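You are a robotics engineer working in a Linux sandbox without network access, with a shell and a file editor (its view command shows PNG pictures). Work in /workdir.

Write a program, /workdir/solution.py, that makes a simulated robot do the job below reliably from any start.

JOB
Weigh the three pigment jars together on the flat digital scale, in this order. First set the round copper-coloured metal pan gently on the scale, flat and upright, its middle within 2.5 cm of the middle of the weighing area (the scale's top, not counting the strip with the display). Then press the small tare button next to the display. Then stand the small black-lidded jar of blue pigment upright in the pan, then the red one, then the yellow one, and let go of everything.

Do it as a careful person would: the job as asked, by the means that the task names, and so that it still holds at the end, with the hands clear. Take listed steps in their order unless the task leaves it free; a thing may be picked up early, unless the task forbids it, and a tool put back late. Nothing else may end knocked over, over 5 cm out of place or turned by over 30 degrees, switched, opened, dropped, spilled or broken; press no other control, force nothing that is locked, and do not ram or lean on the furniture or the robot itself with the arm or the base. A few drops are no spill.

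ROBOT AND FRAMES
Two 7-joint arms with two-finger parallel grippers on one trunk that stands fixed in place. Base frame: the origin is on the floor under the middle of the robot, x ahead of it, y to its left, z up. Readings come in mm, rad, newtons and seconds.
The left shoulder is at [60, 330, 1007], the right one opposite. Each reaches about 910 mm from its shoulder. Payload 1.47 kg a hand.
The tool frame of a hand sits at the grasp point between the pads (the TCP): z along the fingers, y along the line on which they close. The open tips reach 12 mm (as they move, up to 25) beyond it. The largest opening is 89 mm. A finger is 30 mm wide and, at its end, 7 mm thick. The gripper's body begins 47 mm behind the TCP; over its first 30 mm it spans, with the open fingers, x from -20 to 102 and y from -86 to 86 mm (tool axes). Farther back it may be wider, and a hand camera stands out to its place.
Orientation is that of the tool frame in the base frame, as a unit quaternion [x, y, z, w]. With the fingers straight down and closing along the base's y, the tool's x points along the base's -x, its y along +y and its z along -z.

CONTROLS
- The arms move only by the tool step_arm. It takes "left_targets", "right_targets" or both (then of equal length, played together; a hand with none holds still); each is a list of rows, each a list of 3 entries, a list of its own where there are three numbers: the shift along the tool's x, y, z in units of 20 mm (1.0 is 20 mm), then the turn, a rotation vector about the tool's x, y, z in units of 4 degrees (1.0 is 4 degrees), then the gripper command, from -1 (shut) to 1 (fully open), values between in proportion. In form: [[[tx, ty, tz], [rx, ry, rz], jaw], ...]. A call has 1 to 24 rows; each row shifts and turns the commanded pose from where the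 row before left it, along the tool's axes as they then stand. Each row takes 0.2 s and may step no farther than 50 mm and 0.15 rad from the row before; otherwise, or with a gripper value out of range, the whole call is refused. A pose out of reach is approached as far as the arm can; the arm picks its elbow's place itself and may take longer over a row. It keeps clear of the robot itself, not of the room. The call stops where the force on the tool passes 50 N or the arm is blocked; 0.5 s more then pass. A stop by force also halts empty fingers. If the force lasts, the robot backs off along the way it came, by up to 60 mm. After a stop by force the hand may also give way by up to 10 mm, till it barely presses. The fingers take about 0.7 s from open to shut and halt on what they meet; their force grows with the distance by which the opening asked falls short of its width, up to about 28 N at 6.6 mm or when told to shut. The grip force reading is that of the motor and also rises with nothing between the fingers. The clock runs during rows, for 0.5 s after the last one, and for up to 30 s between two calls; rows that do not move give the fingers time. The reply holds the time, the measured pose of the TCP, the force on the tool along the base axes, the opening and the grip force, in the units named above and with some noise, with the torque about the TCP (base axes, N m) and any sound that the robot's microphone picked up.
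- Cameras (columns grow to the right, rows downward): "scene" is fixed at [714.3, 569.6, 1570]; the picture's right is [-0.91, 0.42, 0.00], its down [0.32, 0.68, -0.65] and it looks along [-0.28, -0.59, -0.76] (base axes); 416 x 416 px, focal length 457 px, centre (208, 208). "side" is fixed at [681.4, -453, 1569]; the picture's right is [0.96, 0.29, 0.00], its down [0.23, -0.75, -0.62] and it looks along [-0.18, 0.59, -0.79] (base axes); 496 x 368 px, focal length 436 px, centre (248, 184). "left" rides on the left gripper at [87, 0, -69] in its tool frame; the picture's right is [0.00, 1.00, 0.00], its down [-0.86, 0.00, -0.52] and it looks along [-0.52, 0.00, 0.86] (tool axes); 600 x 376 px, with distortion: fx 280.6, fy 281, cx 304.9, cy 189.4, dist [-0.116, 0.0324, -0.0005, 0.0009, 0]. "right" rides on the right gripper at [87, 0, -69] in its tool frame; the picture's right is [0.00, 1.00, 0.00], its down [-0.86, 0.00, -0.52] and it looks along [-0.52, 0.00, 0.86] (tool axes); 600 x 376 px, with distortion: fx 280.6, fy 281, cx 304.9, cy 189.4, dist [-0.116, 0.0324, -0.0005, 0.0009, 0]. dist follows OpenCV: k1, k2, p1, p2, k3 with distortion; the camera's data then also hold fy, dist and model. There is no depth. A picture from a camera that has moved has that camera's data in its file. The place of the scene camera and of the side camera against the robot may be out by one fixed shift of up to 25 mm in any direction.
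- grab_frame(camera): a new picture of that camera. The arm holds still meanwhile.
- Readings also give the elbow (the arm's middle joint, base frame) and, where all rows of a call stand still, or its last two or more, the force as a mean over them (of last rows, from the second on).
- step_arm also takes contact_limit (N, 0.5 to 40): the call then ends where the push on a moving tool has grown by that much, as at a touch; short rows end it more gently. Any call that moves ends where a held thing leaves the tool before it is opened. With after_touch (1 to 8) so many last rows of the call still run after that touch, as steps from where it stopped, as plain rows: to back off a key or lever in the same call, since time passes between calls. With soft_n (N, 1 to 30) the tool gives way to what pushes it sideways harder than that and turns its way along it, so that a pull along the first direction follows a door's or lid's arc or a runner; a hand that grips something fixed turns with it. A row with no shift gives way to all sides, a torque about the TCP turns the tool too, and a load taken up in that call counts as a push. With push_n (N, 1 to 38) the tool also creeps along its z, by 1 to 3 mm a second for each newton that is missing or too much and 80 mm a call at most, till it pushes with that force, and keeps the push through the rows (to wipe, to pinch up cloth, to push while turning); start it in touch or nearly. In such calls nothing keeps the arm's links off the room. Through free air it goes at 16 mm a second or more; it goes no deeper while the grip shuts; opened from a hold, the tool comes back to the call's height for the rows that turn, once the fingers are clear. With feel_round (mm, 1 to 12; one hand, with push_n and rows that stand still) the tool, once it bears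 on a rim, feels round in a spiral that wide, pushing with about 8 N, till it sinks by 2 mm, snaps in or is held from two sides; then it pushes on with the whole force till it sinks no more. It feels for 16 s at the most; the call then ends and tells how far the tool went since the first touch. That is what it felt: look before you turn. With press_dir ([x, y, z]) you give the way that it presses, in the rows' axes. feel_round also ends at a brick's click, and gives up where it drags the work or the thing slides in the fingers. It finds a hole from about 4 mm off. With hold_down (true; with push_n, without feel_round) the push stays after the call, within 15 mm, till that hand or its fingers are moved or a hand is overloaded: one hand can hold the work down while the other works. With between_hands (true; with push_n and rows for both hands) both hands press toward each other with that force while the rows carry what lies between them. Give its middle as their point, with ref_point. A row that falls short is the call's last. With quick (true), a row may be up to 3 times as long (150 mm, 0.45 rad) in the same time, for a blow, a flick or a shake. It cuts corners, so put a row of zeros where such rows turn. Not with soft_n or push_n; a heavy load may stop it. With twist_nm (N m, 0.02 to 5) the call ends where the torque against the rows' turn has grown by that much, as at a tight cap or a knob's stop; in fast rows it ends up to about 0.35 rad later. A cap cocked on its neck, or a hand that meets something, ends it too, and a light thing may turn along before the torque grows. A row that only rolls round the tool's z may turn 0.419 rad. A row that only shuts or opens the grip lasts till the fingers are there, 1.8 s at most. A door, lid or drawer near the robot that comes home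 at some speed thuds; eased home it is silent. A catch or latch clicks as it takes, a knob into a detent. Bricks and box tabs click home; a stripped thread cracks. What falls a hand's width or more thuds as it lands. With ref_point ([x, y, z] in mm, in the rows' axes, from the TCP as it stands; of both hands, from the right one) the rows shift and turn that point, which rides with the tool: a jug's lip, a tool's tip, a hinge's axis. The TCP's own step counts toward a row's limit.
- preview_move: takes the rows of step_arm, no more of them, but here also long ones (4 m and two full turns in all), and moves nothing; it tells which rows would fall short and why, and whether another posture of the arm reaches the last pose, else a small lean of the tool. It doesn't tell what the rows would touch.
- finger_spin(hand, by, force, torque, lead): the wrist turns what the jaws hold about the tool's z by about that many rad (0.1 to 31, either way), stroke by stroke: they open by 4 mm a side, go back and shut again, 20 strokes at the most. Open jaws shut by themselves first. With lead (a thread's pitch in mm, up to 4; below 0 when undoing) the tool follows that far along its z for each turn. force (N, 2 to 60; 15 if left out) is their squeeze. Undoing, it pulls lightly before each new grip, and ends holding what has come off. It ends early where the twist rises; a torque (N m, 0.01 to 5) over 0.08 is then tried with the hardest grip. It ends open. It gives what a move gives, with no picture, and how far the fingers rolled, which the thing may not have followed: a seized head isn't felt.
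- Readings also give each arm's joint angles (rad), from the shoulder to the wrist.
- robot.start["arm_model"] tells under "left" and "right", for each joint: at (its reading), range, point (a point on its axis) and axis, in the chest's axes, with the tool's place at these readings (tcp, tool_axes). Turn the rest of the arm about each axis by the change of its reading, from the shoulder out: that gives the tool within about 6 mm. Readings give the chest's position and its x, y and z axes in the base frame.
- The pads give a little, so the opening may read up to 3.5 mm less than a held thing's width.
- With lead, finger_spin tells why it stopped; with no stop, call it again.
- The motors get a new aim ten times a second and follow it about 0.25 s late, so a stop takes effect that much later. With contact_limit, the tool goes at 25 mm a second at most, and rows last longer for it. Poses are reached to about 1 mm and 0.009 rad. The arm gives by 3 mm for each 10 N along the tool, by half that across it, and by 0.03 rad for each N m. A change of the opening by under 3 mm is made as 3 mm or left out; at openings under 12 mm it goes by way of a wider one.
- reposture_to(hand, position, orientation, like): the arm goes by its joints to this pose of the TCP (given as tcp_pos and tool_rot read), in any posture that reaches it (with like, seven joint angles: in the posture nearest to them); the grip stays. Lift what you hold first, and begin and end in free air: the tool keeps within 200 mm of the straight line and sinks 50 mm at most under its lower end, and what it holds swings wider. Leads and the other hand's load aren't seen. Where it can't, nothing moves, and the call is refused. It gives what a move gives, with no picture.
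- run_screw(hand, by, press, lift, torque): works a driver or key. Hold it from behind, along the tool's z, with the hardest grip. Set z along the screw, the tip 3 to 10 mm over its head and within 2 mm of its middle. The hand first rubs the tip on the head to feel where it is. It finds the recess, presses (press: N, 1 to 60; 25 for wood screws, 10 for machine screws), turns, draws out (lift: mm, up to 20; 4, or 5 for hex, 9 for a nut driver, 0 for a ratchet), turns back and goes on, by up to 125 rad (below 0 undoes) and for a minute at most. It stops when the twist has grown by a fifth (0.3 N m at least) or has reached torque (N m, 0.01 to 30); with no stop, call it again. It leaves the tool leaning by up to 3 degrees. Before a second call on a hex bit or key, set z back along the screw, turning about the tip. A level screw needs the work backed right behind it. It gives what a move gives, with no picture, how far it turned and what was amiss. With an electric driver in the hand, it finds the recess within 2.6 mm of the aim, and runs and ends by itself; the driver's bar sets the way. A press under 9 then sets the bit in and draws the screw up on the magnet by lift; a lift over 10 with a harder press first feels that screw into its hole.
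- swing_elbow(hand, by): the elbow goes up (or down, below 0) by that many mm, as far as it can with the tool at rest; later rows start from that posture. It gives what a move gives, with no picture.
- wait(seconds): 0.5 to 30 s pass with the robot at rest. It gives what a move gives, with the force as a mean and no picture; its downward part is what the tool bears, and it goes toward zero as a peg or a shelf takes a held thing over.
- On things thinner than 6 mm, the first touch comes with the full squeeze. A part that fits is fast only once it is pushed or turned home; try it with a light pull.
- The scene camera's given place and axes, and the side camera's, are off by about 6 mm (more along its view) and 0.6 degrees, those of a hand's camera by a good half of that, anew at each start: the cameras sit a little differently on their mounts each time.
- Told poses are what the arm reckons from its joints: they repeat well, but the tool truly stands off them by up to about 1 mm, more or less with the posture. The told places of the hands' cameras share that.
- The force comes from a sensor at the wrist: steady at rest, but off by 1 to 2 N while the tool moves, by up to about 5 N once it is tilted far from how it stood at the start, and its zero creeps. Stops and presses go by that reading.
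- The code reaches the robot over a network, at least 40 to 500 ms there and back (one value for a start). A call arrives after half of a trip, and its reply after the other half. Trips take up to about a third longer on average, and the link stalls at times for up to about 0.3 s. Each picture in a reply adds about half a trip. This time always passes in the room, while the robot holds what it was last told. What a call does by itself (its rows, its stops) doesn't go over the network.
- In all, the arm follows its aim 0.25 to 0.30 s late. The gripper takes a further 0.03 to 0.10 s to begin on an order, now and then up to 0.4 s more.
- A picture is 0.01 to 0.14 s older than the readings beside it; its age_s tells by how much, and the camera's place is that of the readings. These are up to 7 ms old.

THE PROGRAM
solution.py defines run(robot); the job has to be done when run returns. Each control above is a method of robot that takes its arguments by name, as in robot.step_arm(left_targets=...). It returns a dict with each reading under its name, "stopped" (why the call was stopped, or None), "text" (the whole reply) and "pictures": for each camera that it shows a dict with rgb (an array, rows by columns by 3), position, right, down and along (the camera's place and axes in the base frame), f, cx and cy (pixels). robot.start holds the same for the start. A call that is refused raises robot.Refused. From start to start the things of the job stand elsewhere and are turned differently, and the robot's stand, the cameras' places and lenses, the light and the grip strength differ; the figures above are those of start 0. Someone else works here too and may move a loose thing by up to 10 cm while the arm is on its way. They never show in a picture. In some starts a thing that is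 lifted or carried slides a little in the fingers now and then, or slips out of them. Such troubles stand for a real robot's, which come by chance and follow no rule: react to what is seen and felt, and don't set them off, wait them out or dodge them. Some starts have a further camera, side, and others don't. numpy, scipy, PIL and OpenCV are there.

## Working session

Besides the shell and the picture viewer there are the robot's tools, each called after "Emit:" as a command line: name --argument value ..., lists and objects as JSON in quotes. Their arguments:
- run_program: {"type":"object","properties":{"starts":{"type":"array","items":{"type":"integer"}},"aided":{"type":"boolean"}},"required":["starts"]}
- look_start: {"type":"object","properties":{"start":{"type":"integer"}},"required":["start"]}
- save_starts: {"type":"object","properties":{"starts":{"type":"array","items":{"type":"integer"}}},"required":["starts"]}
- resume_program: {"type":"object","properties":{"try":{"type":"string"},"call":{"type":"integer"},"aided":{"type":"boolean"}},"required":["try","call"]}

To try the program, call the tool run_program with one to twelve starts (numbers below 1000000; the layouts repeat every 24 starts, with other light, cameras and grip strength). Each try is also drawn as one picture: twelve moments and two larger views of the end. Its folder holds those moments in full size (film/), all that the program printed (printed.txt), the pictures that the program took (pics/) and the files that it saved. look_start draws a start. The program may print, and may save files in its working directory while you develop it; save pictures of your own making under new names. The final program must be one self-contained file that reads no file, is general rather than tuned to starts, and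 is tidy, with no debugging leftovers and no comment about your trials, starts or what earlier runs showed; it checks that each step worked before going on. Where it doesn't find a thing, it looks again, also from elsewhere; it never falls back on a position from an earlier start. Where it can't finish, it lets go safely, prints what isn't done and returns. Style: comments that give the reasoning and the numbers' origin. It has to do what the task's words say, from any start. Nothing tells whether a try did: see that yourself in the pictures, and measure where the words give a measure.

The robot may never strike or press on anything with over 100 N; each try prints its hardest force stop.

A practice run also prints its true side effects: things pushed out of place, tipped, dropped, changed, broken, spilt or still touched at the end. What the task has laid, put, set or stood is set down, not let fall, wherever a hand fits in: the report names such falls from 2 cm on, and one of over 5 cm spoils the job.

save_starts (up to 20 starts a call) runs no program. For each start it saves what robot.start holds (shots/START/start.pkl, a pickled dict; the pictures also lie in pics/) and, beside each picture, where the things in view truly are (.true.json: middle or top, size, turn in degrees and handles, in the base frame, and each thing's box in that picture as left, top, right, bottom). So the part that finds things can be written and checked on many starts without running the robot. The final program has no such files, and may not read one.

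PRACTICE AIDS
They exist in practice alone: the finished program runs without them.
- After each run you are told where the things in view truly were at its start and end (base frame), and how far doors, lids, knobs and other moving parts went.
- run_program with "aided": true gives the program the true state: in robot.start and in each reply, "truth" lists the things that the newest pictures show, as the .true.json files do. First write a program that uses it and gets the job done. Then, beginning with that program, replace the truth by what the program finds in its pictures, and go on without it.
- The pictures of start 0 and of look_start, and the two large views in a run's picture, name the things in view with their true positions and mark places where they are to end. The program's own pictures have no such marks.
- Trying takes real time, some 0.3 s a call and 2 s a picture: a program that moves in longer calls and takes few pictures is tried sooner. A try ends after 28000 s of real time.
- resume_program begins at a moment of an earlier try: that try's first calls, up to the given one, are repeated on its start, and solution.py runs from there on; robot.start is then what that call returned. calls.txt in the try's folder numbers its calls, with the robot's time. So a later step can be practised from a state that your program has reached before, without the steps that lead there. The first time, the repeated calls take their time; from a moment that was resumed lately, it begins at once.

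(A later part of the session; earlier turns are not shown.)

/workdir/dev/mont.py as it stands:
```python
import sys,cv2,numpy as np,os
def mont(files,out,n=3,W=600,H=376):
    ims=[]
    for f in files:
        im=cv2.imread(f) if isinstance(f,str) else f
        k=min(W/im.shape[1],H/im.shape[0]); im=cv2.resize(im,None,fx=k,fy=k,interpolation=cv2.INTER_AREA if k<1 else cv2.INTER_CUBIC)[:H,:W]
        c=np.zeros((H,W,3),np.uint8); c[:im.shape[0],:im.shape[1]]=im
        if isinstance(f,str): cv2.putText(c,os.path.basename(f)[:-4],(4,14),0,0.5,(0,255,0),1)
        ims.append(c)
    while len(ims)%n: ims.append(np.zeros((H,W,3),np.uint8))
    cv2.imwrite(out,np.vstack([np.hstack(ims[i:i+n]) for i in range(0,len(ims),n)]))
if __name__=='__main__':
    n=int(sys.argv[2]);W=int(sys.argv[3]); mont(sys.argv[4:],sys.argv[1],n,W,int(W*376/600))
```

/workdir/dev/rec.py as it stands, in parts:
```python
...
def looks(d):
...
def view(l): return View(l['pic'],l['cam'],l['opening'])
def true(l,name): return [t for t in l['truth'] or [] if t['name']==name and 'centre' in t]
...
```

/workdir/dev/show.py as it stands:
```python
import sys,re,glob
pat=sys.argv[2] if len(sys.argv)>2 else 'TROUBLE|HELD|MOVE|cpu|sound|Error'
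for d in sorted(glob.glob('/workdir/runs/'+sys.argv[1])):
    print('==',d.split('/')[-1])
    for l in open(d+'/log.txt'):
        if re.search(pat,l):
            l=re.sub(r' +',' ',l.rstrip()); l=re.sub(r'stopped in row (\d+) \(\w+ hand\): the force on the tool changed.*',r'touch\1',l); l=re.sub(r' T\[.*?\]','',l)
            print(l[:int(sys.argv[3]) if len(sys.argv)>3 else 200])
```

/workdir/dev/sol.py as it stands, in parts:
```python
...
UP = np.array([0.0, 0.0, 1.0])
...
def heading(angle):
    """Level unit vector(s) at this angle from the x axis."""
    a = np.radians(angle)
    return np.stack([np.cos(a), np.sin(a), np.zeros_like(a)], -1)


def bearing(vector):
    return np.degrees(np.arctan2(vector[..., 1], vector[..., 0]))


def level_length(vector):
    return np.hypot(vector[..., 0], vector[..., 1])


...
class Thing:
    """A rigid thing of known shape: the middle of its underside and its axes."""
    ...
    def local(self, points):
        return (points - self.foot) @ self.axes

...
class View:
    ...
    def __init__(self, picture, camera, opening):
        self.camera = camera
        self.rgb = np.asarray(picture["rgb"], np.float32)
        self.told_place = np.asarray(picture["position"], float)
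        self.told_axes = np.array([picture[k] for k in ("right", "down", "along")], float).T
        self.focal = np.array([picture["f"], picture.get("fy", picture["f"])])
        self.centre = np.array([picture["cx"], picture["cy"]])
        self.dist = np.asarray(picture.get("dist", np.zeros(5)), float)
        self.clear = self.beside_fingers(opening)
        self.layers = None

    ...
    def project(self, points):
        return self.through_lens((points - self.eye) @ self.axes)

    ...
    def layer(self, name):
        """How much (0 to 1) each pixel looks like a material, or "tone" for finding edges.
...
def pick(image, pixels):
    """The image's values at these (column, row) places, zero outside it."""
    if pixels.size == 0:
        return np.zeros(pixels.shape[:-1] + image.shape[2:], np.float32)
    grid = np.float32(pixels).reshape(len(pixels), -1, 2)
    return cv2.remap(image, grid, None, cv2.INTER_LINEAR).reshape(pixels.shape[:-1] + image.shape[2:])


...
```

Emit:
run_program --starts '[1,2,3,4,5,6]' --aided true

```text
start 1: the program ran to its end; ended at 250 s after 111 calls; force stops 0; side effects: none; picture: runs/009_start1/film.png
truly, at the start (base frame, mm): warmer pan middle [338.0, -215.0, 810.0], turned -16.0 degrees; kitchen scale pan top [668.0, -182.0, 798.0], turned -90.0 degrees; kitchen scale tare button middle [564.0, -237.0, 799.0], slid to -0.0 (shut 0.0, open 2.0); pigment jar middle [504.0, 4.0, 816.0], turned 73.0 degrees; warmer pan top [338.0, -215.0, 786.0], turned -16.0 degrees; pigment jar middle [688.0, 25.0, 816.0], turned -75.0 degrees; pigment jar middle [525.0, 218.0, 816.0], turned 164.0 degrees; flat brush middle [359.0, 148.0, 892.0], turned -69.0 degrees; round brush middle [367.0, 157.0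, 887.0], turned -68.0 degrees; flat brush middle [346.0, 153.0, 878.0], turned -71.0 degrees; mixing bowl middle [450.0, -452.0, 806.0], turned 90.0 degrees; brush tin middle [350.0, 173.0, 842.0], turned 90.0 degrees; kitchen scale middle [650.0, -182.0, 789.0], turned -90.0 degrees; paint tube middle [681.0, -522.0, 792.0], turned -177.0 degrees; paint tube middle [686.0, -592.0, 792.0], turned 177.0 degrees
truly, at the end (base frame, mm): warmer pan middle [668.0, -180.0, 828.0], turned -1.0 degrees; kitchen scale pan top [668.0, -182.0, 798.0], turned -90.0 degrees; kitchen scale tare button middle [564.0, -237.0, 799.0], slid to -0.0 (shut 0.0, open 2.0); pigment jar middle [707.0, -171.0, 840.0], turned 76.0 degrees; warmer pan top [668.0, -180.0, 804.0], turned -1.0 degrees; pigment jar middle [657.0, -219.0, 840.0], turned -44.0 degrees; pigment jar middle [639.0, -148.0, 840.0], turned -125.0 degrees; mixing bowl middle [450.0, -452.0, 806.0], turned 90.0 degrees; round brush middle [367.0, 157.0, 887.0], turned -68.0 degrees; flat brush middle [359.0, 148.0, 892.0], turned -69.0 degrees; flat brush middle [346.0, 153.0, 878.0], turned -71.0 degrees; paint tube middle [681.0, -522.0, 792.0], turned -177.0 degrees; brush tin middle [350.0, 173.0, 842.0], turned 90.0 degrees
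truly, parts that move: kitchen scale tare button slides from 0 (shut) to 2 (open) mm: -0 at the start, -0 to 1.2 on the way, -0 at the end
Done.

start 2: the program ran to its end; ended at 258 s after 113 calls; force stops 0; side effects: none; picture: runs/009_start2/film.png
truly, at the start (base frame, mm): warmer pan middle [342.0, -154.0, 810.0], turned 59.0 degrees; kitchen scale pan top [667.0, -150.0, 798.0], turned -90.0 degrees; kitchen scale tare button middle [563.0, -205.0, 799.0], slid to -0.0 (shut 0.0, open 2.0); pigment jar middle [638.0, 116.0, 816.0], turned 149.0 degrees; warmer pan top [342.0, -154.0, 786.0], turned 59.0 degrees; pigment jar middle [637.0, 257.0, 816.0], turned 113.0 degrees; pigment jar middle [493.0, 152.0, 816.0], turned -170.0 degrees; flat brush middle [358.0, 180.0, 892.0], turned -69.0 degrees; round brush middle [367.0, 189.0, 887.0], turned -68.0 degrees; flat brush middle [345.0, 185.0, 878.0], turned -71.0 degrees; brush tin middle [349.0, 205.0, 842.0], turned 90.0 degrees; kitchen scale middle [649.0, -150.0, 789.0], turned -90.0 degrees; mixing bowl middle [449.0, -420.0, 806.0], turned 90.0 degrees
truly, at the end (base frame, mm): warmer pan middle [669.0, -148.0, 828.0], turned 65.0 degrees; kitchen scale pan top [667.0, -150.0, 798.0], turned -90.0 degrees; kitchen scale tare button middle [563.0, -205.0, 799.0], slid to -0.0 (shut 0.0, open 2.0); pigment jar middle [706.0, -137.0, 840.0], turned 139.0 degrees; warmer pan top [669.0, -148.0, 804.0], turned 65.0 degrees; pigment jar middle [638.0, -119.0, 840.0], turned 137.0 degrees; pigment jar middle [660.0, -189.0, 840.0], turned 139.0 degrees; mixing bowl middle [449.0, -420.0, 806.0], turned 90.0 degrees; round brush middle [367.0, 189.0, 887.0], turned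 -68.0 degrees; flat brush middle [358.0, 180.0, 892.0], turned -69.0 degrees; flat brush middle [345.0, 185.0, 878.0], turned -71.0 degrees; brush tin middle [349.0, 205.0, 842.0], turned 90.0 degrees; paint tube middle [680.0, -490.0, 792.0], turned -177.0 degrees; paint tube middle [685.0, -560.0, 792.0], turned 177.0 degrees
truly, parts that move: kitchen scale tare button slides from 0 (shut) to 2 (open) mm: -0 at the start, -0 to 1.4 on the way, -0 at the end
Done.

start 3: the program ran to its end; ended at 258 s after 139 calls; force stops 0; side effects: none; picture: runs/009_start3/film.png
truly, at the start (base frame, mm): warmer pan middle [344.0, -45.0, 810.0], turned 21.0 degrees; kitchen scale pan top [668.0, -6.0, 798.0], turned -90.0 degrees; kitchen scale tare button middle [564.0, -61.0, 799.0], slid to -0.0 (shut 0.0, open 2.0); pigment jar middle [436.0, 143.0, 816.0], turned 11.0 degrees; warmer pan top [344.0, -45.0, 786.0], turned 21.0 degrees; pigment jar middle [719.0, 217.0, 816.0], turned 131.0 degrees; pigment jar middle [589.0, 155.0, 816.0], turned -167.0 degrees; flat brush middle [359.0, 324.0, 892.0], turned -69.0 degrees; round brush middle [368.0, 333.0, 887.0], turned -68.0 degrees; flat brush middle [346.0, 329.0, 878.0], turned -71.0 degrees; brush tin middle [350.0, 349.0, 842.0], turned 90.0 degrees; mixing bowl middle [450.0, -276.0, 806.0], turned 90.0 degrees; kitchen scale middle [650.0, -6.0, 789.0], turned -90.0 degrees
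truly, at the end (base frame, mm): warmer pan middle [668.0, -8.0, 828.0], turned -2.0 degrees; kitchen scale pan top [668.0, -6.0, 798.0], turned -90.0 degrees; kitchen scale tare button middle [564.0, -61.0, 799.0], slid to -0.0 (shut 0.0, open 2.0); pigment jar middle [704.0, 10.0, 840.0], turned 11.0 degrees; warmer pan top [668.0, -8.0, 804.0], turned -2.0 degrees; pigment jar middle [632.0, 14.0, 840.0], turned 131.0 degrees; pigment jar middle [667.0, -48.0, 840.0], turned -136.0 degrees; flat brush middle [359.0, 324.0, 892.0], turned -69.0 degrees; round brush middle [368.0, 333.0, 887.0], turned -68.0 degrees; flat brush middle [346.0, 329.0, 878.0], turned -71.0 degrees; brush tin middle [350.0, 349.0, 842.0], turned 90.0 degrees; mixing bowl middle [450.0, -276.0, 806.0], turned 90.0 degrees; paint tube middle [686.0, -416.0, 792.0], turned 177.0 degrees
truly, parts that move: kitchen scale tare button slides from 0 (shut) to 2 (open) mm: -0 at the start, -0 to 1 on the way, -0 at the end
While standing the blue jar in the pan: the blue jar is not where it was expected.
Done.

start 4: the program crashed; ended at 132 s after 71 calls; force stops 2, the hardest at 56 N; side effects: tube was pushed out of place; pigment is still touched; warmer pan is still touched; picture: runs/009_start4/film.png
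truly, at the start (base frame, mm): warmer pan middle [364.0, -225.0, 810.0], turned 106.0 degrees; kitchen scale pan top [668.0, -224.0, 798.0], turned -90.0 degrees; kitchen scale tare button middle [564.0, -279.0, 799.0], slid to -0.0 (shut 0.0, open 2.0); pigment jar middle [456.0, -16.0, 816.0], turned 71.0 degrees; warmer pan top [364.0, -225.0, 786.0], turned 106.0 degrees; pigment jar middle [660.0, -61.0, 816.0], turned 121.0 degrees; pigment jar middle [700.0, 187.0, 816.0], turned -66.0 degrees; flat brush middle [359.0, 106.0, 892.0], turned -69.0 degrees; round brush middle [368.0, 115.0, 887.0], turned -68.0 degrees; flat brush middle [346.0, 111.0, 878.0], turned -71.0 degrees; brush tin middle [350.0, 131.0, 842.0], turned 90.0 degrees; mixing bowl middle [450.0, -494.0, 806.0], turned 90.0 degrees; kitchen scale middle [650.0, -224.0, 789.0], turned -90.0 degrees; paint tube middle [681.0, -564.0, 792.0], turned -177.0 degrees; paint tube middle [686.0, -634.0, 792.0], turned 177.0 degrees
truly, at the end (base frame, mm): warmer pan middle [695.0, -542.0, 810.0], turned 43.0 degrees; kitchen scale pan top [668.0, -224.0, 798.0], turned -90.0 degrees; kitchen scale tare button middle [564.0, -279.0, 799.0], slid to -0.0 (shut 0.0, open 2.0); pigment jar middle [695.0, -427.0, 817.0], turned -5.0 degrees; warmer pan top [695.0, -542.0, 786.0], turned 43.0 degrees; pigment jar middle [660.0, -61.0, 816.0], turned 121.0 degrees; pigment jar middle [700.0, 187.0, 816.0], turned -66.0 degrees; kitchen scale middle [650.0, -224.0, 789.0], turned -90.0 degrees; mixing bowl middle [450.0, -494.0, 806.0], turned 90.0 degrees; paint taboret middle [527.0, -256.0, 432.0], turned -86.0 degrees; round brush middle [368.0, 115.0, 887.0], turned -68.0 degrees
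truly, parts that move: kitchen scale tare button slides from 0 (shut) to 2 (open) mm: -0 at the start, -0 to 1.4 on the way, -0 at the end
While standing the blue jar in the pan: the pan is not where it was expected.
While standing the blue jar in the pan: the right hand ended 19 mm off its aim (None).
While standing the blue jar in the pan: the right hand ended 15 mm off its aim (None).
While standing the blue jar in the pan: the right hand ended 15 mm off its aim (stopped in row 3 (right hand): the force on the tool passed its limit at 56 N (the readings are from after the stop); the commanded pose is now the measured one).
While standing the blue jar in the pan: the right hand ended 15 mm off its aim (None).
While standing the blue jar in the pan: the right hand ended 15 mm off its aim (None).
While standing the blue jar in the pan: the right hand ended 15 mm off its aim (stopped in row 3 (right hand): the force on the tool passed its limit at 53 N (the readings are from after the stop); the commanded pose is now the measured one).
Traceback (most recent call last):
  File "solution.py", line 1399, in run
    try: _run(robot)
         ~~~~^^^^^^^
  File "solution.py", line 1317, in run
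    undone = Job(robot).work()
  File "solution.py", line 1311, in work
    self.let_go()
    ~~~~~~~~~~~^^
  File "solution.py", line 1219, in let_go
    self.put(arm, best_landing(self.bench, arm, arm.held, spots)[1])
    ~~~~~~~~^^^^^^^^^^^^^^^^^^^^^^^^^^^^^^^^^^^^^^^^^^^^^^^^^^^^^^^^
  File "solution.py", line 1170, in put
    self.travel(arm, raised(landing, LIFT))
    ~~~~~~~~~~~^^^^^^^^^^^^^^^^^^^^^^^^^^^^
  File "solution.py", line 1088, in travel
    arm.go(best_way(self.bench, arm, goal, pace), pace)
    ~~~~~~^^^^^^^^^^^^^^^^^^^^^^^^^^^^^^^^^^^^^^^^^^^^^
  File "solution.py", line 790, in go
    raise Trouble(f"the {self.side} hand ended {short:.0f} mm off its aim ({stopped})")
<run_path>.Trouble: the right hand ended 15 mm off its aim (None)

start 5: the program ran to its end; ended at 247 s after 131 calls; force stops 0; side effects: none; picture: runs/009_start5/film.png
truly, at the start (base frame, mm): warmer pan middle [377.0, -144.0, 810.0], turned 16.0 degrees; kitchen scale pan top [712.0, -150.0, 798.0], turned -90.0 degrees; kitchen scale tare button middle [608.0, -205.0, 799.0], slid to -0.0 (shut 0.0, open 2.0); pigment jar middle [690.0, 125.0, 816.0], turned -174.0 degrees; warmer pan top [377.0, -144.0, 786.0], turned 16.0 degrees; pigment jar middle [811.0, 73.0, 816.0], turned 110.0 degrees; pigment jar middle [687.0, 267.0, 816.0], turned 166.0 degrees; flat brush middle [403.0, 180.0, 892.0], turned -69.0 degrees; round brush middle [411.0, 189.0, 887.0], turned -68.0 degrees; flat brush middle [390.0, 185.0, 878.0], turned -71.0 degrees; brush tin middle [394.0, 205.0, 842.0], turned 90.0 degrees; mixing bowl middle [494.0, -420.0, 806.0], turned 90.0 degrees; kitchen scale middle [694.0, -150.0, 789.0], turned -90.0 degrees
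truly, at the end (base frame, mm): warmer pan middle [712.0, -151.0, 828.0], turned -15.0 degrees; kitchen scale pan top [712.0, -150.0, 798.0], turned -90.0 degrees; kitchen scale tare button middle [608.0, -205.0, 799.0], slid to -0.0 (shut 0.0, open 2.0); pigment jar middle [751.0, -140.0, 840.0], turned 166.0 degrees; warmer pan top [712.0, -151.0, 804.0], turned -15.0 degrees; pigment jar middle [682.0, -120.0, 840.0], turned 110.0 degrees; pigment jar middle [703.0, -193.0, 840.0], turned 176.0 degrees; mixing bowl middle [494.0, -420.0, 806.0], turned 90.0 degrees; round brush middle [411.0, 189.0, 887.0], turned -68.0 degrees; flat brush middle [403.0, 180.0, 892.0], turned -69.0 degrees; flat brush middle [390.0, 185.0, 878.0], turned -71.0 degrees; brush tin middle [394.0, 205.0, 842.0], turned 90.0 degrees
truly, parts that move: kitchen scale tare button slides from 0 (shut) to 2 (open) mm: -0 at the start, -0 to 1.4 on the way, -0 at the end
Done.

start 6: the program ran to its end; ended at 288 s after 132 calls; force stops 0; side effects: none; picture: runs/009_start6/film.png
truly, at the start (base frame, mm): warmer pan middle [295.0, -53.0, 810.0], turned 95.0 degrees; kitchen scale pan top [668.0, -188.0, 798.0], turned -90.0 degrees; kitchen scale tare button middle [564.0, -243.0, 799.0], slid to -0.0 (shut 0.0, open 2.0); pigment jar middle [365.0, -223.0, 816.0], turned -95.0 degrees; warmer pan top [295.0, -53.0, 786.0], turned 95.0 degrees; pigment jar middle [599.0, 205.0, 816.0], turned 139.0 degrees; pigment jar middle [441.0, 29.0, 816.0], turned 2.0 degrees; flat brush middle [359.0, 142.0, 892.0], turned -69.0 degrees; round brush middle [367.0, 151.0, 887.0], turned -68.0 degrees; flat brush middle [346.0, 147.0, 878.0], turned -71.0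 degrees; brush tin middle [350.0, 167.0, 842.0], turned 90.0 degrees; mixing bowl middle [450.0, -458.0, 806.0], turned 90.0 degrees; kitchen scale middle [650.0, -188.0, 789.0], turned -90.0 degrees; paint tube middle [681.0, -528.0, 792.0], turned -177.0 degrees; paint tube middle [686.0, -598.0, 792.0], turned 177.0 degrees
truly, at the end (base frame, mm): warmer pan middle [668.0, -189.0, 828.0], turned 55.0 degrees; kitchen scale pan top [668.0, -188.0, 798.0], turned -90.0 degrees; kitchen scale tare button middle [564.0, -243.0, 799.0], slid to -0.0 (shut 0.0, open 2.0); pigment jar middle [706.0, -181.0, 840.0], turned 135.0 degrees; warmer pan top [668.0, -189.0, 804.0], turned 55.0 degrees; pigment jar middle [641.0, -157.0, 840.0], turned 160.0 degrees; pigment jar middle [654.0, -225.0, 840.0], turned -59.0 degrees; mixing bowl middle [450.0, -458.0, 806.0], turned 90.0 degrees; round brush middle [367.0, 151.0, 887.0], turned -68.0 degrees; flat brush middle [359.0, 142.0, 892.0], turned -69.0 degrees; flat brush middle [346.0, 147.0, 878.0], turned -71.0 degrees; paint tube middle [681.0, -528.0, 792.0], turned -177.0 degrees; brush tin middle [350.0, 167.0, 842.0], turned 90.0 degrees
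truly, parts that move: kitchen scale tare button slides from 0 (shut) to 2 (open) mm: -0 at the start, -0 to 1.5 on the way, -0 at the end
Done.
```

```bash
cd /workdir/dev; python3 show.py '009_*' 'TROUBLE|HELD|cpu|sound|Error|TEXT' 150
```

```text
== 009_start1
 HELD off(tool) [-5. -0. -2.] 2
 HELD off(tool) [ 0. 0. -3.] 2
 TEXT 49.0
 TEXT 28.5
cpu 9
== 009_start2
 HELD off(tool) [-3. -1. -2.] 3
 HELD off(tool) [ 3. 0. -2.] 2
 TEXT 48.5
 TEXT 28.0
cpu 9
== 009_start3
 HELD off(tool) [ 6. 1. -2.] 2
 HELD off(tool) [-1. 2. 0.] 2
 HELD off(tool) [ 0. 2. -3.] 0
 TEXT 48.5
 TEXT 28.0
 TROUBLE the blue jar is not where it was expected
cpu 12
== 009_start4
 HELD off(tool) [-3. 1. -2.] 2
 TEXT 49.5
 TEXT 28.5
 HELD off(tool) [-6. 1. 38.] 0
 TROUBLE the pan is not where it was expected
 TROUBLE the right hand ended 19 mm off its aim (None)
 HELD off(tool) [-6. 0. 35.] 0
 TROUBLE the right hand ended 15 mm off its aim (None)
 TROUBLE the right hand ended 15 mm off its aim (stopped in row 3 (right hand): the force on the tool passed its limit at 56 N (the readings are from 
 TROUBLE the right hand ended 15 mm off its aim (None)
 TROUBLE the right hand ended 15 mm off its aim (None)
 TROUBLE the right hand ended 15 mm off its aim (stopped in row 3 (right hand): the force on the tool passed its limit at 53 N (the readings are from 
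 TROUBLE the right hand ended 15 mm off its aim (None)
cpu 8
== 009_start5
 HELD off(tool) [ 4. 1. -3.] 2
 HELD off(tool) [-1. 1. -1.] 2
 TEXT 48.5
 TEXT 28.5
cpu 9
== 009_start6
 HELD off(tool) [ 3. 0. -3.] 2
 HELD off(tool) [5. 1. 2.] 3
 HELD off(tool) [ 0. 1. -1.] 1
 TEXT 49.0
 TEXT 29.0
cpu 10
```

```bash
cd /workdir/dev; python3 show.py '009_start4' '.' 230 | awk '/MOVE blue/{f=1} f' | head -42; ls ../runs/009_start4/pics/*.png | tail -6
```

```text
 MOVE blue cost 0.73 right grasp [456.6 -16.4 828.8 80. 10. 0. ] spot [ 706.8 -222.9 802.8]
 #53 t100 step r n2 [ 484.2 -225.1 957. 0. 34.9 0.2] F[-0.7 -0.3 0.3] gap 88.8 elb 1286 q6 0.24
 #54 t104 step r n14 [456.7 -16.4 893.9 80.1 10. -0. ] F[0. 0.1 0.3] gap 88.8 elb 1291 q6 0.74
 FIT blue n2 #55 sup 0.95 at [457.8 -15.9 778.8] shift [1.2 0.5 0. ] lean 0.0 err [ 1.8 0.1 -1.2] tilt 0
 #56 t108 step r n15 8 [457.9 -17. 829.3 80.1 10. -0. ] F[-0.1 -0.2 0. ] gap 88.8 elb 1276 q6 0.56
 FIT blue n2 #57 sup 0.75 at [457.9 -15. 778.8] shift [0.1 0.9 0. ] lean 0.0 err [ 1.9 1. -1.2] tilt 0
 #58 t109 wait r n0 [458. -16.9 829.7 80.1 10. -0. ] F[-0.1 -0.2 0.2] gap 88.8 elb 1276 q6 0.56
 #59 t111 step r n2 [458. -16.9 829.7 80.1 10. -0. ] F[-0.3 -0.4 0.8] gap 55.2 elb 1276 q6 0.56
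 #60 t112 step r n6 [458. -16.7 851.5 80.1 10. -0. ] F[-0.1 0.2 -1.9] gap 55.2 elb 1282 q6 0.62
 #61 t114 wait r n0 [458. -16.6 851.4 80.1 10. -0. ] F[-0.1 0.2 -2. ] gap 55.2 elb 1282 q6 0.62
 FIT blue n3 #62 sup 0.62 at [457.3 -18.4 792. ] shift [-1.1 -6.5 -8.6] lean 4.5 err [ -1.2 -5.2 -10.1] tilt 0
 HELD off(tool) [-6. 1. 38.] 0
 #63 t119 step r n22 [ 704.6 -224.2 915.2 9.9 10. -0.3] F[-0.5 -0.2 -1.4] gap 54.0 elb 1231 q6 0.93
 FIT blue n3 #64 sup 0.52 at [ 709.2 -223.2 871.6] shift [-0.2 0. 7.2] lean 4.9 err [-0.8 1.4 45.4] tilt 0
 FIT pan n2 #64 sup 0.09 at [ 652.6 -227.7 796.8] shift [-13.8 1.8 0. ] lean 0.0 err [-64.4 110.3 2.8] tilt 10
 TROUBLE the pan is not where it was expected
 #65 t124 step r n21 [ 682.6 -420.7 869.1 10.2 11.6 -0.3] F[ 1.8 2.8 18.4] gap 54.0 elb 1238 q6 0.74
 TROUBLE the right hand ended 19 mm off its aim (None)
 HELD off(tool) [-6. 0. 35.] 0
 #66 t126 step r n3 [ 683.4 -421.2 866.4 9.8 10.4 -0.6] F[-5.4 4.3 37.6] gap 54.0 elb 1235 q6 0.76
 TROUBLE the right hand ended 15 mm off its aim (None)
 #67 t127 step r n3 [ 684.1 -421. 866.4 9.8 9.9 -1. ] F[-3.6 3. 4.5] gap 54.0 elb 1235 q6 0.78 stopped in row 3 (right hand): the force on the tool passed its limit at 56 N (the readings are from after the stop); the commanded pos
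 TROUBLE the right hand ended 15 mm off its aim (stopped in row 3 (right hand): the force on the tool passed its limit at 56 N (the readings are from after the stop); the commanded pose is now the measured one)
 #68 t128 step r n3 [ 685. -421.5 866.3 10. 10.7 -1.2] F[-6. 4.1 19.8] gap 54.0 elb 1235 q6 0.75
 TROUBLE the right hand ended 15 mm off its aim (None)
 #69 t130 step r n3 [ 687.9 -422.6 866.3 9.8 10.3 -1.1] F[-10.8 5.3 37.1] gap 54.0 elb 1232 q6 0.77
 TROUBLE the right hand ended 15 mm off its aim (None)
 #70 t131 step r n3 [ 691.4 -425.9 866.1 9.8 10.4 -1.5] F[-1. 2.3 4.3] gap 54.0 elb 1231 q6 0.78 stopped in row 3 (right hand): the force on the tool passed its limit at 53 N (the readings are from after the stop); the commanded p
 TROUBLE the right hand ended 15 mm off its aim (stopped in row 3 (right hand): the force on the tool passed its limit at 53 N (the readings are from after the stop); the commanded pose is now the measured one)
 #71 t132 step r n3 [ 693.4 -426.9 866.3 10.2 10.8 -0.8] F[-7.2 3.4 21.6] gap 54.0 elb 1229 q6 0.78
 TROUBLE the right hand ended 15 mm off its aim (None)
Traceback (most recent call last):
 File "solution.py", line 1399, in run
 try: _run(robot)
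 ~~~~^^^^^^^
 File "solution.py", line 1317, in run
 undone = Job(robot).work()
 File "solution.py", line 1311, in work
 self.let_go()
 ~~~~~~~~~~~^^
 File "solution.py", line 1219, in let_go
 self.put(arm, best_landing(self.bench, arm, arm.held, spots)[1])
../runs/009_start4/pics/056_right.png
../runs/009_start4/pics/066_right.png
../runs/009_start4/pics/070_right.png
../runs/009_start4/pics/073_right.png
../runs/009_start4/pics/079_right.png
../runs/009_start4/pics/081_right.png
```

View /workdir/runs/009_start4/film.png

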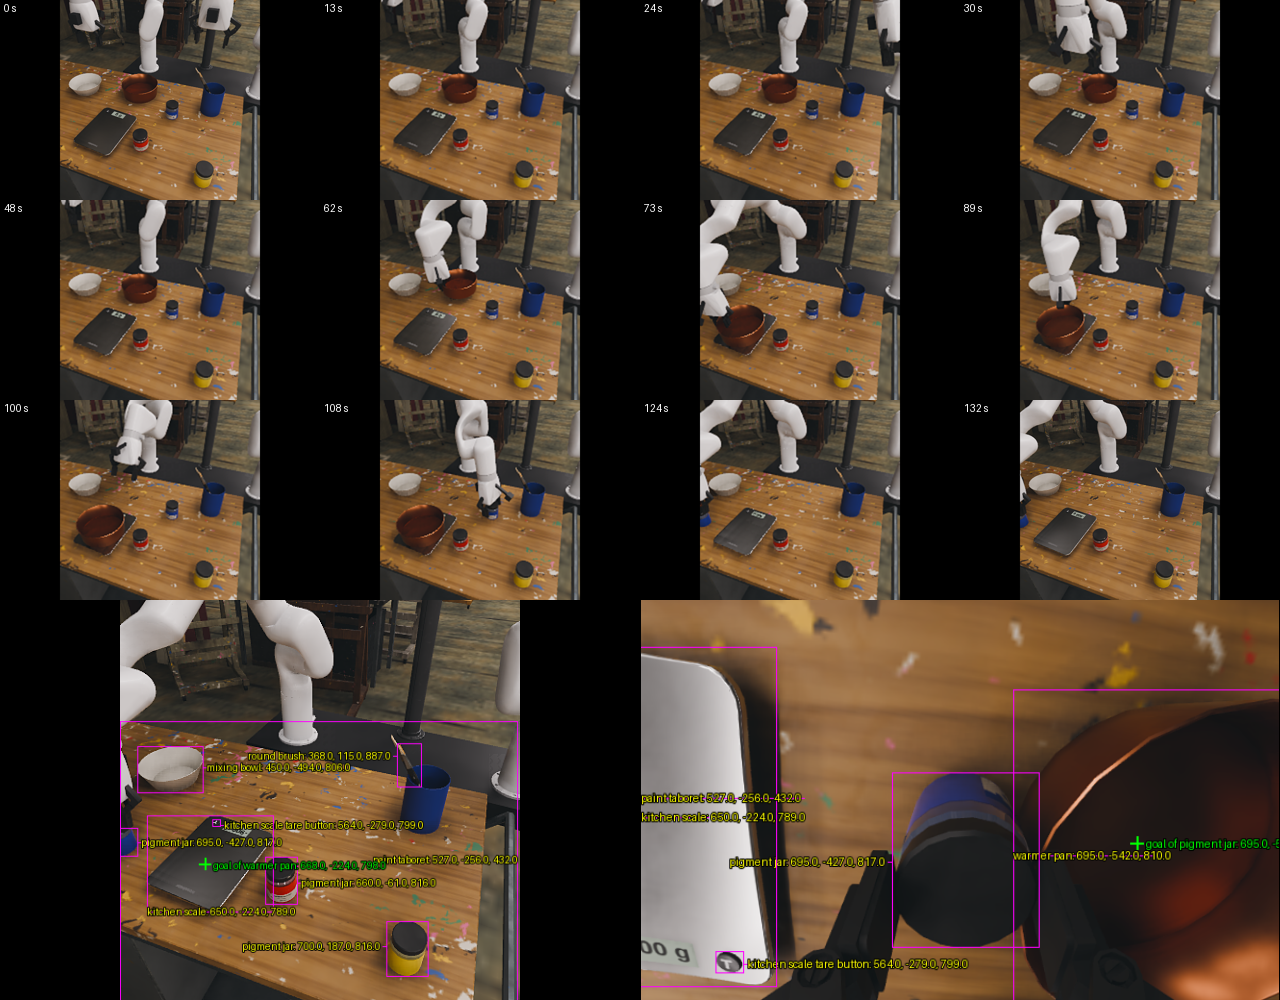

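```bash
cd /workdir/dev; python3 show.py '009_start3' 'TROUBLE|TRUTH|FIT blue|MOVE blue|BUTTON' 200 | head -12; cat > t6.py <<'E'
from rec import *
R=np.arange(18,34,.25);Z=np.arange(-6,80,.5)
acc={k:np.zeros((len(Z),len(R))) for k in('near','side','far')};cnt={k:1e-6+0*acc[k] for k in acc}
for d in sorted(glob.glob('../runs/00[89]_*')):
    L,z=looks(d)
    for n,l in L.items():
        if l['held']: continue
        v=None
        for t in true(l,'pigment jar'):
            j=Thing('red',np.array(t['centre'])-36*UP)
            if t['tilt'] or np.linalg.norm(l['pic']['position']-j.middle)>260: continue
            v=v or view(l); e=j.local(v.eye)
            if level_length(e)<60: continue
            tone=v.layer('tone');g=np.sqrt(sum((cv2.Sobel(tone,-1,a,1-a)**2).sum(2) for a in(0,1)))/4; g=g/(g+.2)
            a0=np.degrees(np.arccos(28/level_length(e)))
            for k,angs in(('near',np.arange(-40,41,10)),('side',[-a0,a0]),('far',np.arange(140,221,10))):
                for a in angs:
                    P=j.foot+R[None,:,None]*heading(bearing(e)+a)+Z[:,None,None]*UP;px=v.project(P);c=pick(v.clear,px)>.99
                    acc[k]+=pick(g,px)*c;cnt[k]+=c
ims=[]
for k in acc:
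    m=acc[k]/cnt[k];im=cv2.applyColorMap(np.uint8(255*m/m.max()),cv2.COLORMAP_JET)[::-1];im=cv2.resize(im,None,fx=5,fy=5,interpolation=0)
    for r in range(20,34,2): x=int((r-18)*20+2);cv2.line(im,(x,0),(x,860),(90,90,90),1);cv2.putText(im,str(r),(x-8,12),0,.4,(255,255,255))
    for z in range(0,80,10): y=int((79.5-z)*10+2);cv2.line(im,(0,y),(320,y),(90,90,90),1);cv2.putText(im,str(z),(0,y),0,.4,(255,255,255))
    ims.append(im)
cv2.imwrite('a.png',np.hstack(ims))
E
python3 t6.py
```

```text
== 009_start3
 TRUTH warmer pan [668.0, -8.0, 828.0] 0
 BUTTON {'name': 'kitchen scale tare button', 'centre': [564.0, -61.0, 799.0], 'handles': [[564.0, -61.0, 800.0]], 'moves': 'slides', 'axis': [0.0, 0.0, -1.0], 'now': -0.0, 'shut_open': [0.0, 2.0]}
 BUTTON {'name': 'kitchen scale tare button', 'centre': [564.0, -61.0, 798.0], 'handles': [[564.0, -61.0, 800.0]], 'moves': 'slides', 'axis': [0.0, 0.0, -1.0], 'now': 1.0, 'shut_open': [0.0, 2.0]}
 MOVE blue cost 0.85 right grasp [436.1 143.9 829.6 90. 0. 0. ] spot [665.5 -49.4 803.6]
 TRUTH pigment jar [379.0, 142.0, 816.0] 0
 FIT blue n2 #56 sup 0.25 at [431.4 134.4 779.6] shift [-4.7 -9.5 0. ] lean 0.0 err [52.4 -7.6 -0.4] tilt 0
 TROUBLE the blue jar is not where it was expected
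 MOVE blue cost 0.92 right grasp [379.4 143. 829.6 30. 20. 0. ] spot [703.3 12.3 803.6]
 FIT blue n2 #82 sup 0.90 at [378.8 142.3 779.6] shift [-0.6 -0.7 0. ] lean 0.0 err [-0.2 0.3 -0.4] tilt 0
 FIT blue n2 #84 sup 0.87 at [378.9 142.1 779.6] shift [ 0. -0.2 0. ] lean 0.0 err [-0.1 0.1 -0.4] tilt 0
 FIT blue n3 #89 sup 0.90 at [379.2 142.6 799.9] shift [-0.6 -0.3 -1.1] lean 2.0 err [-0.9 -0. -1.1] tilt 0
```

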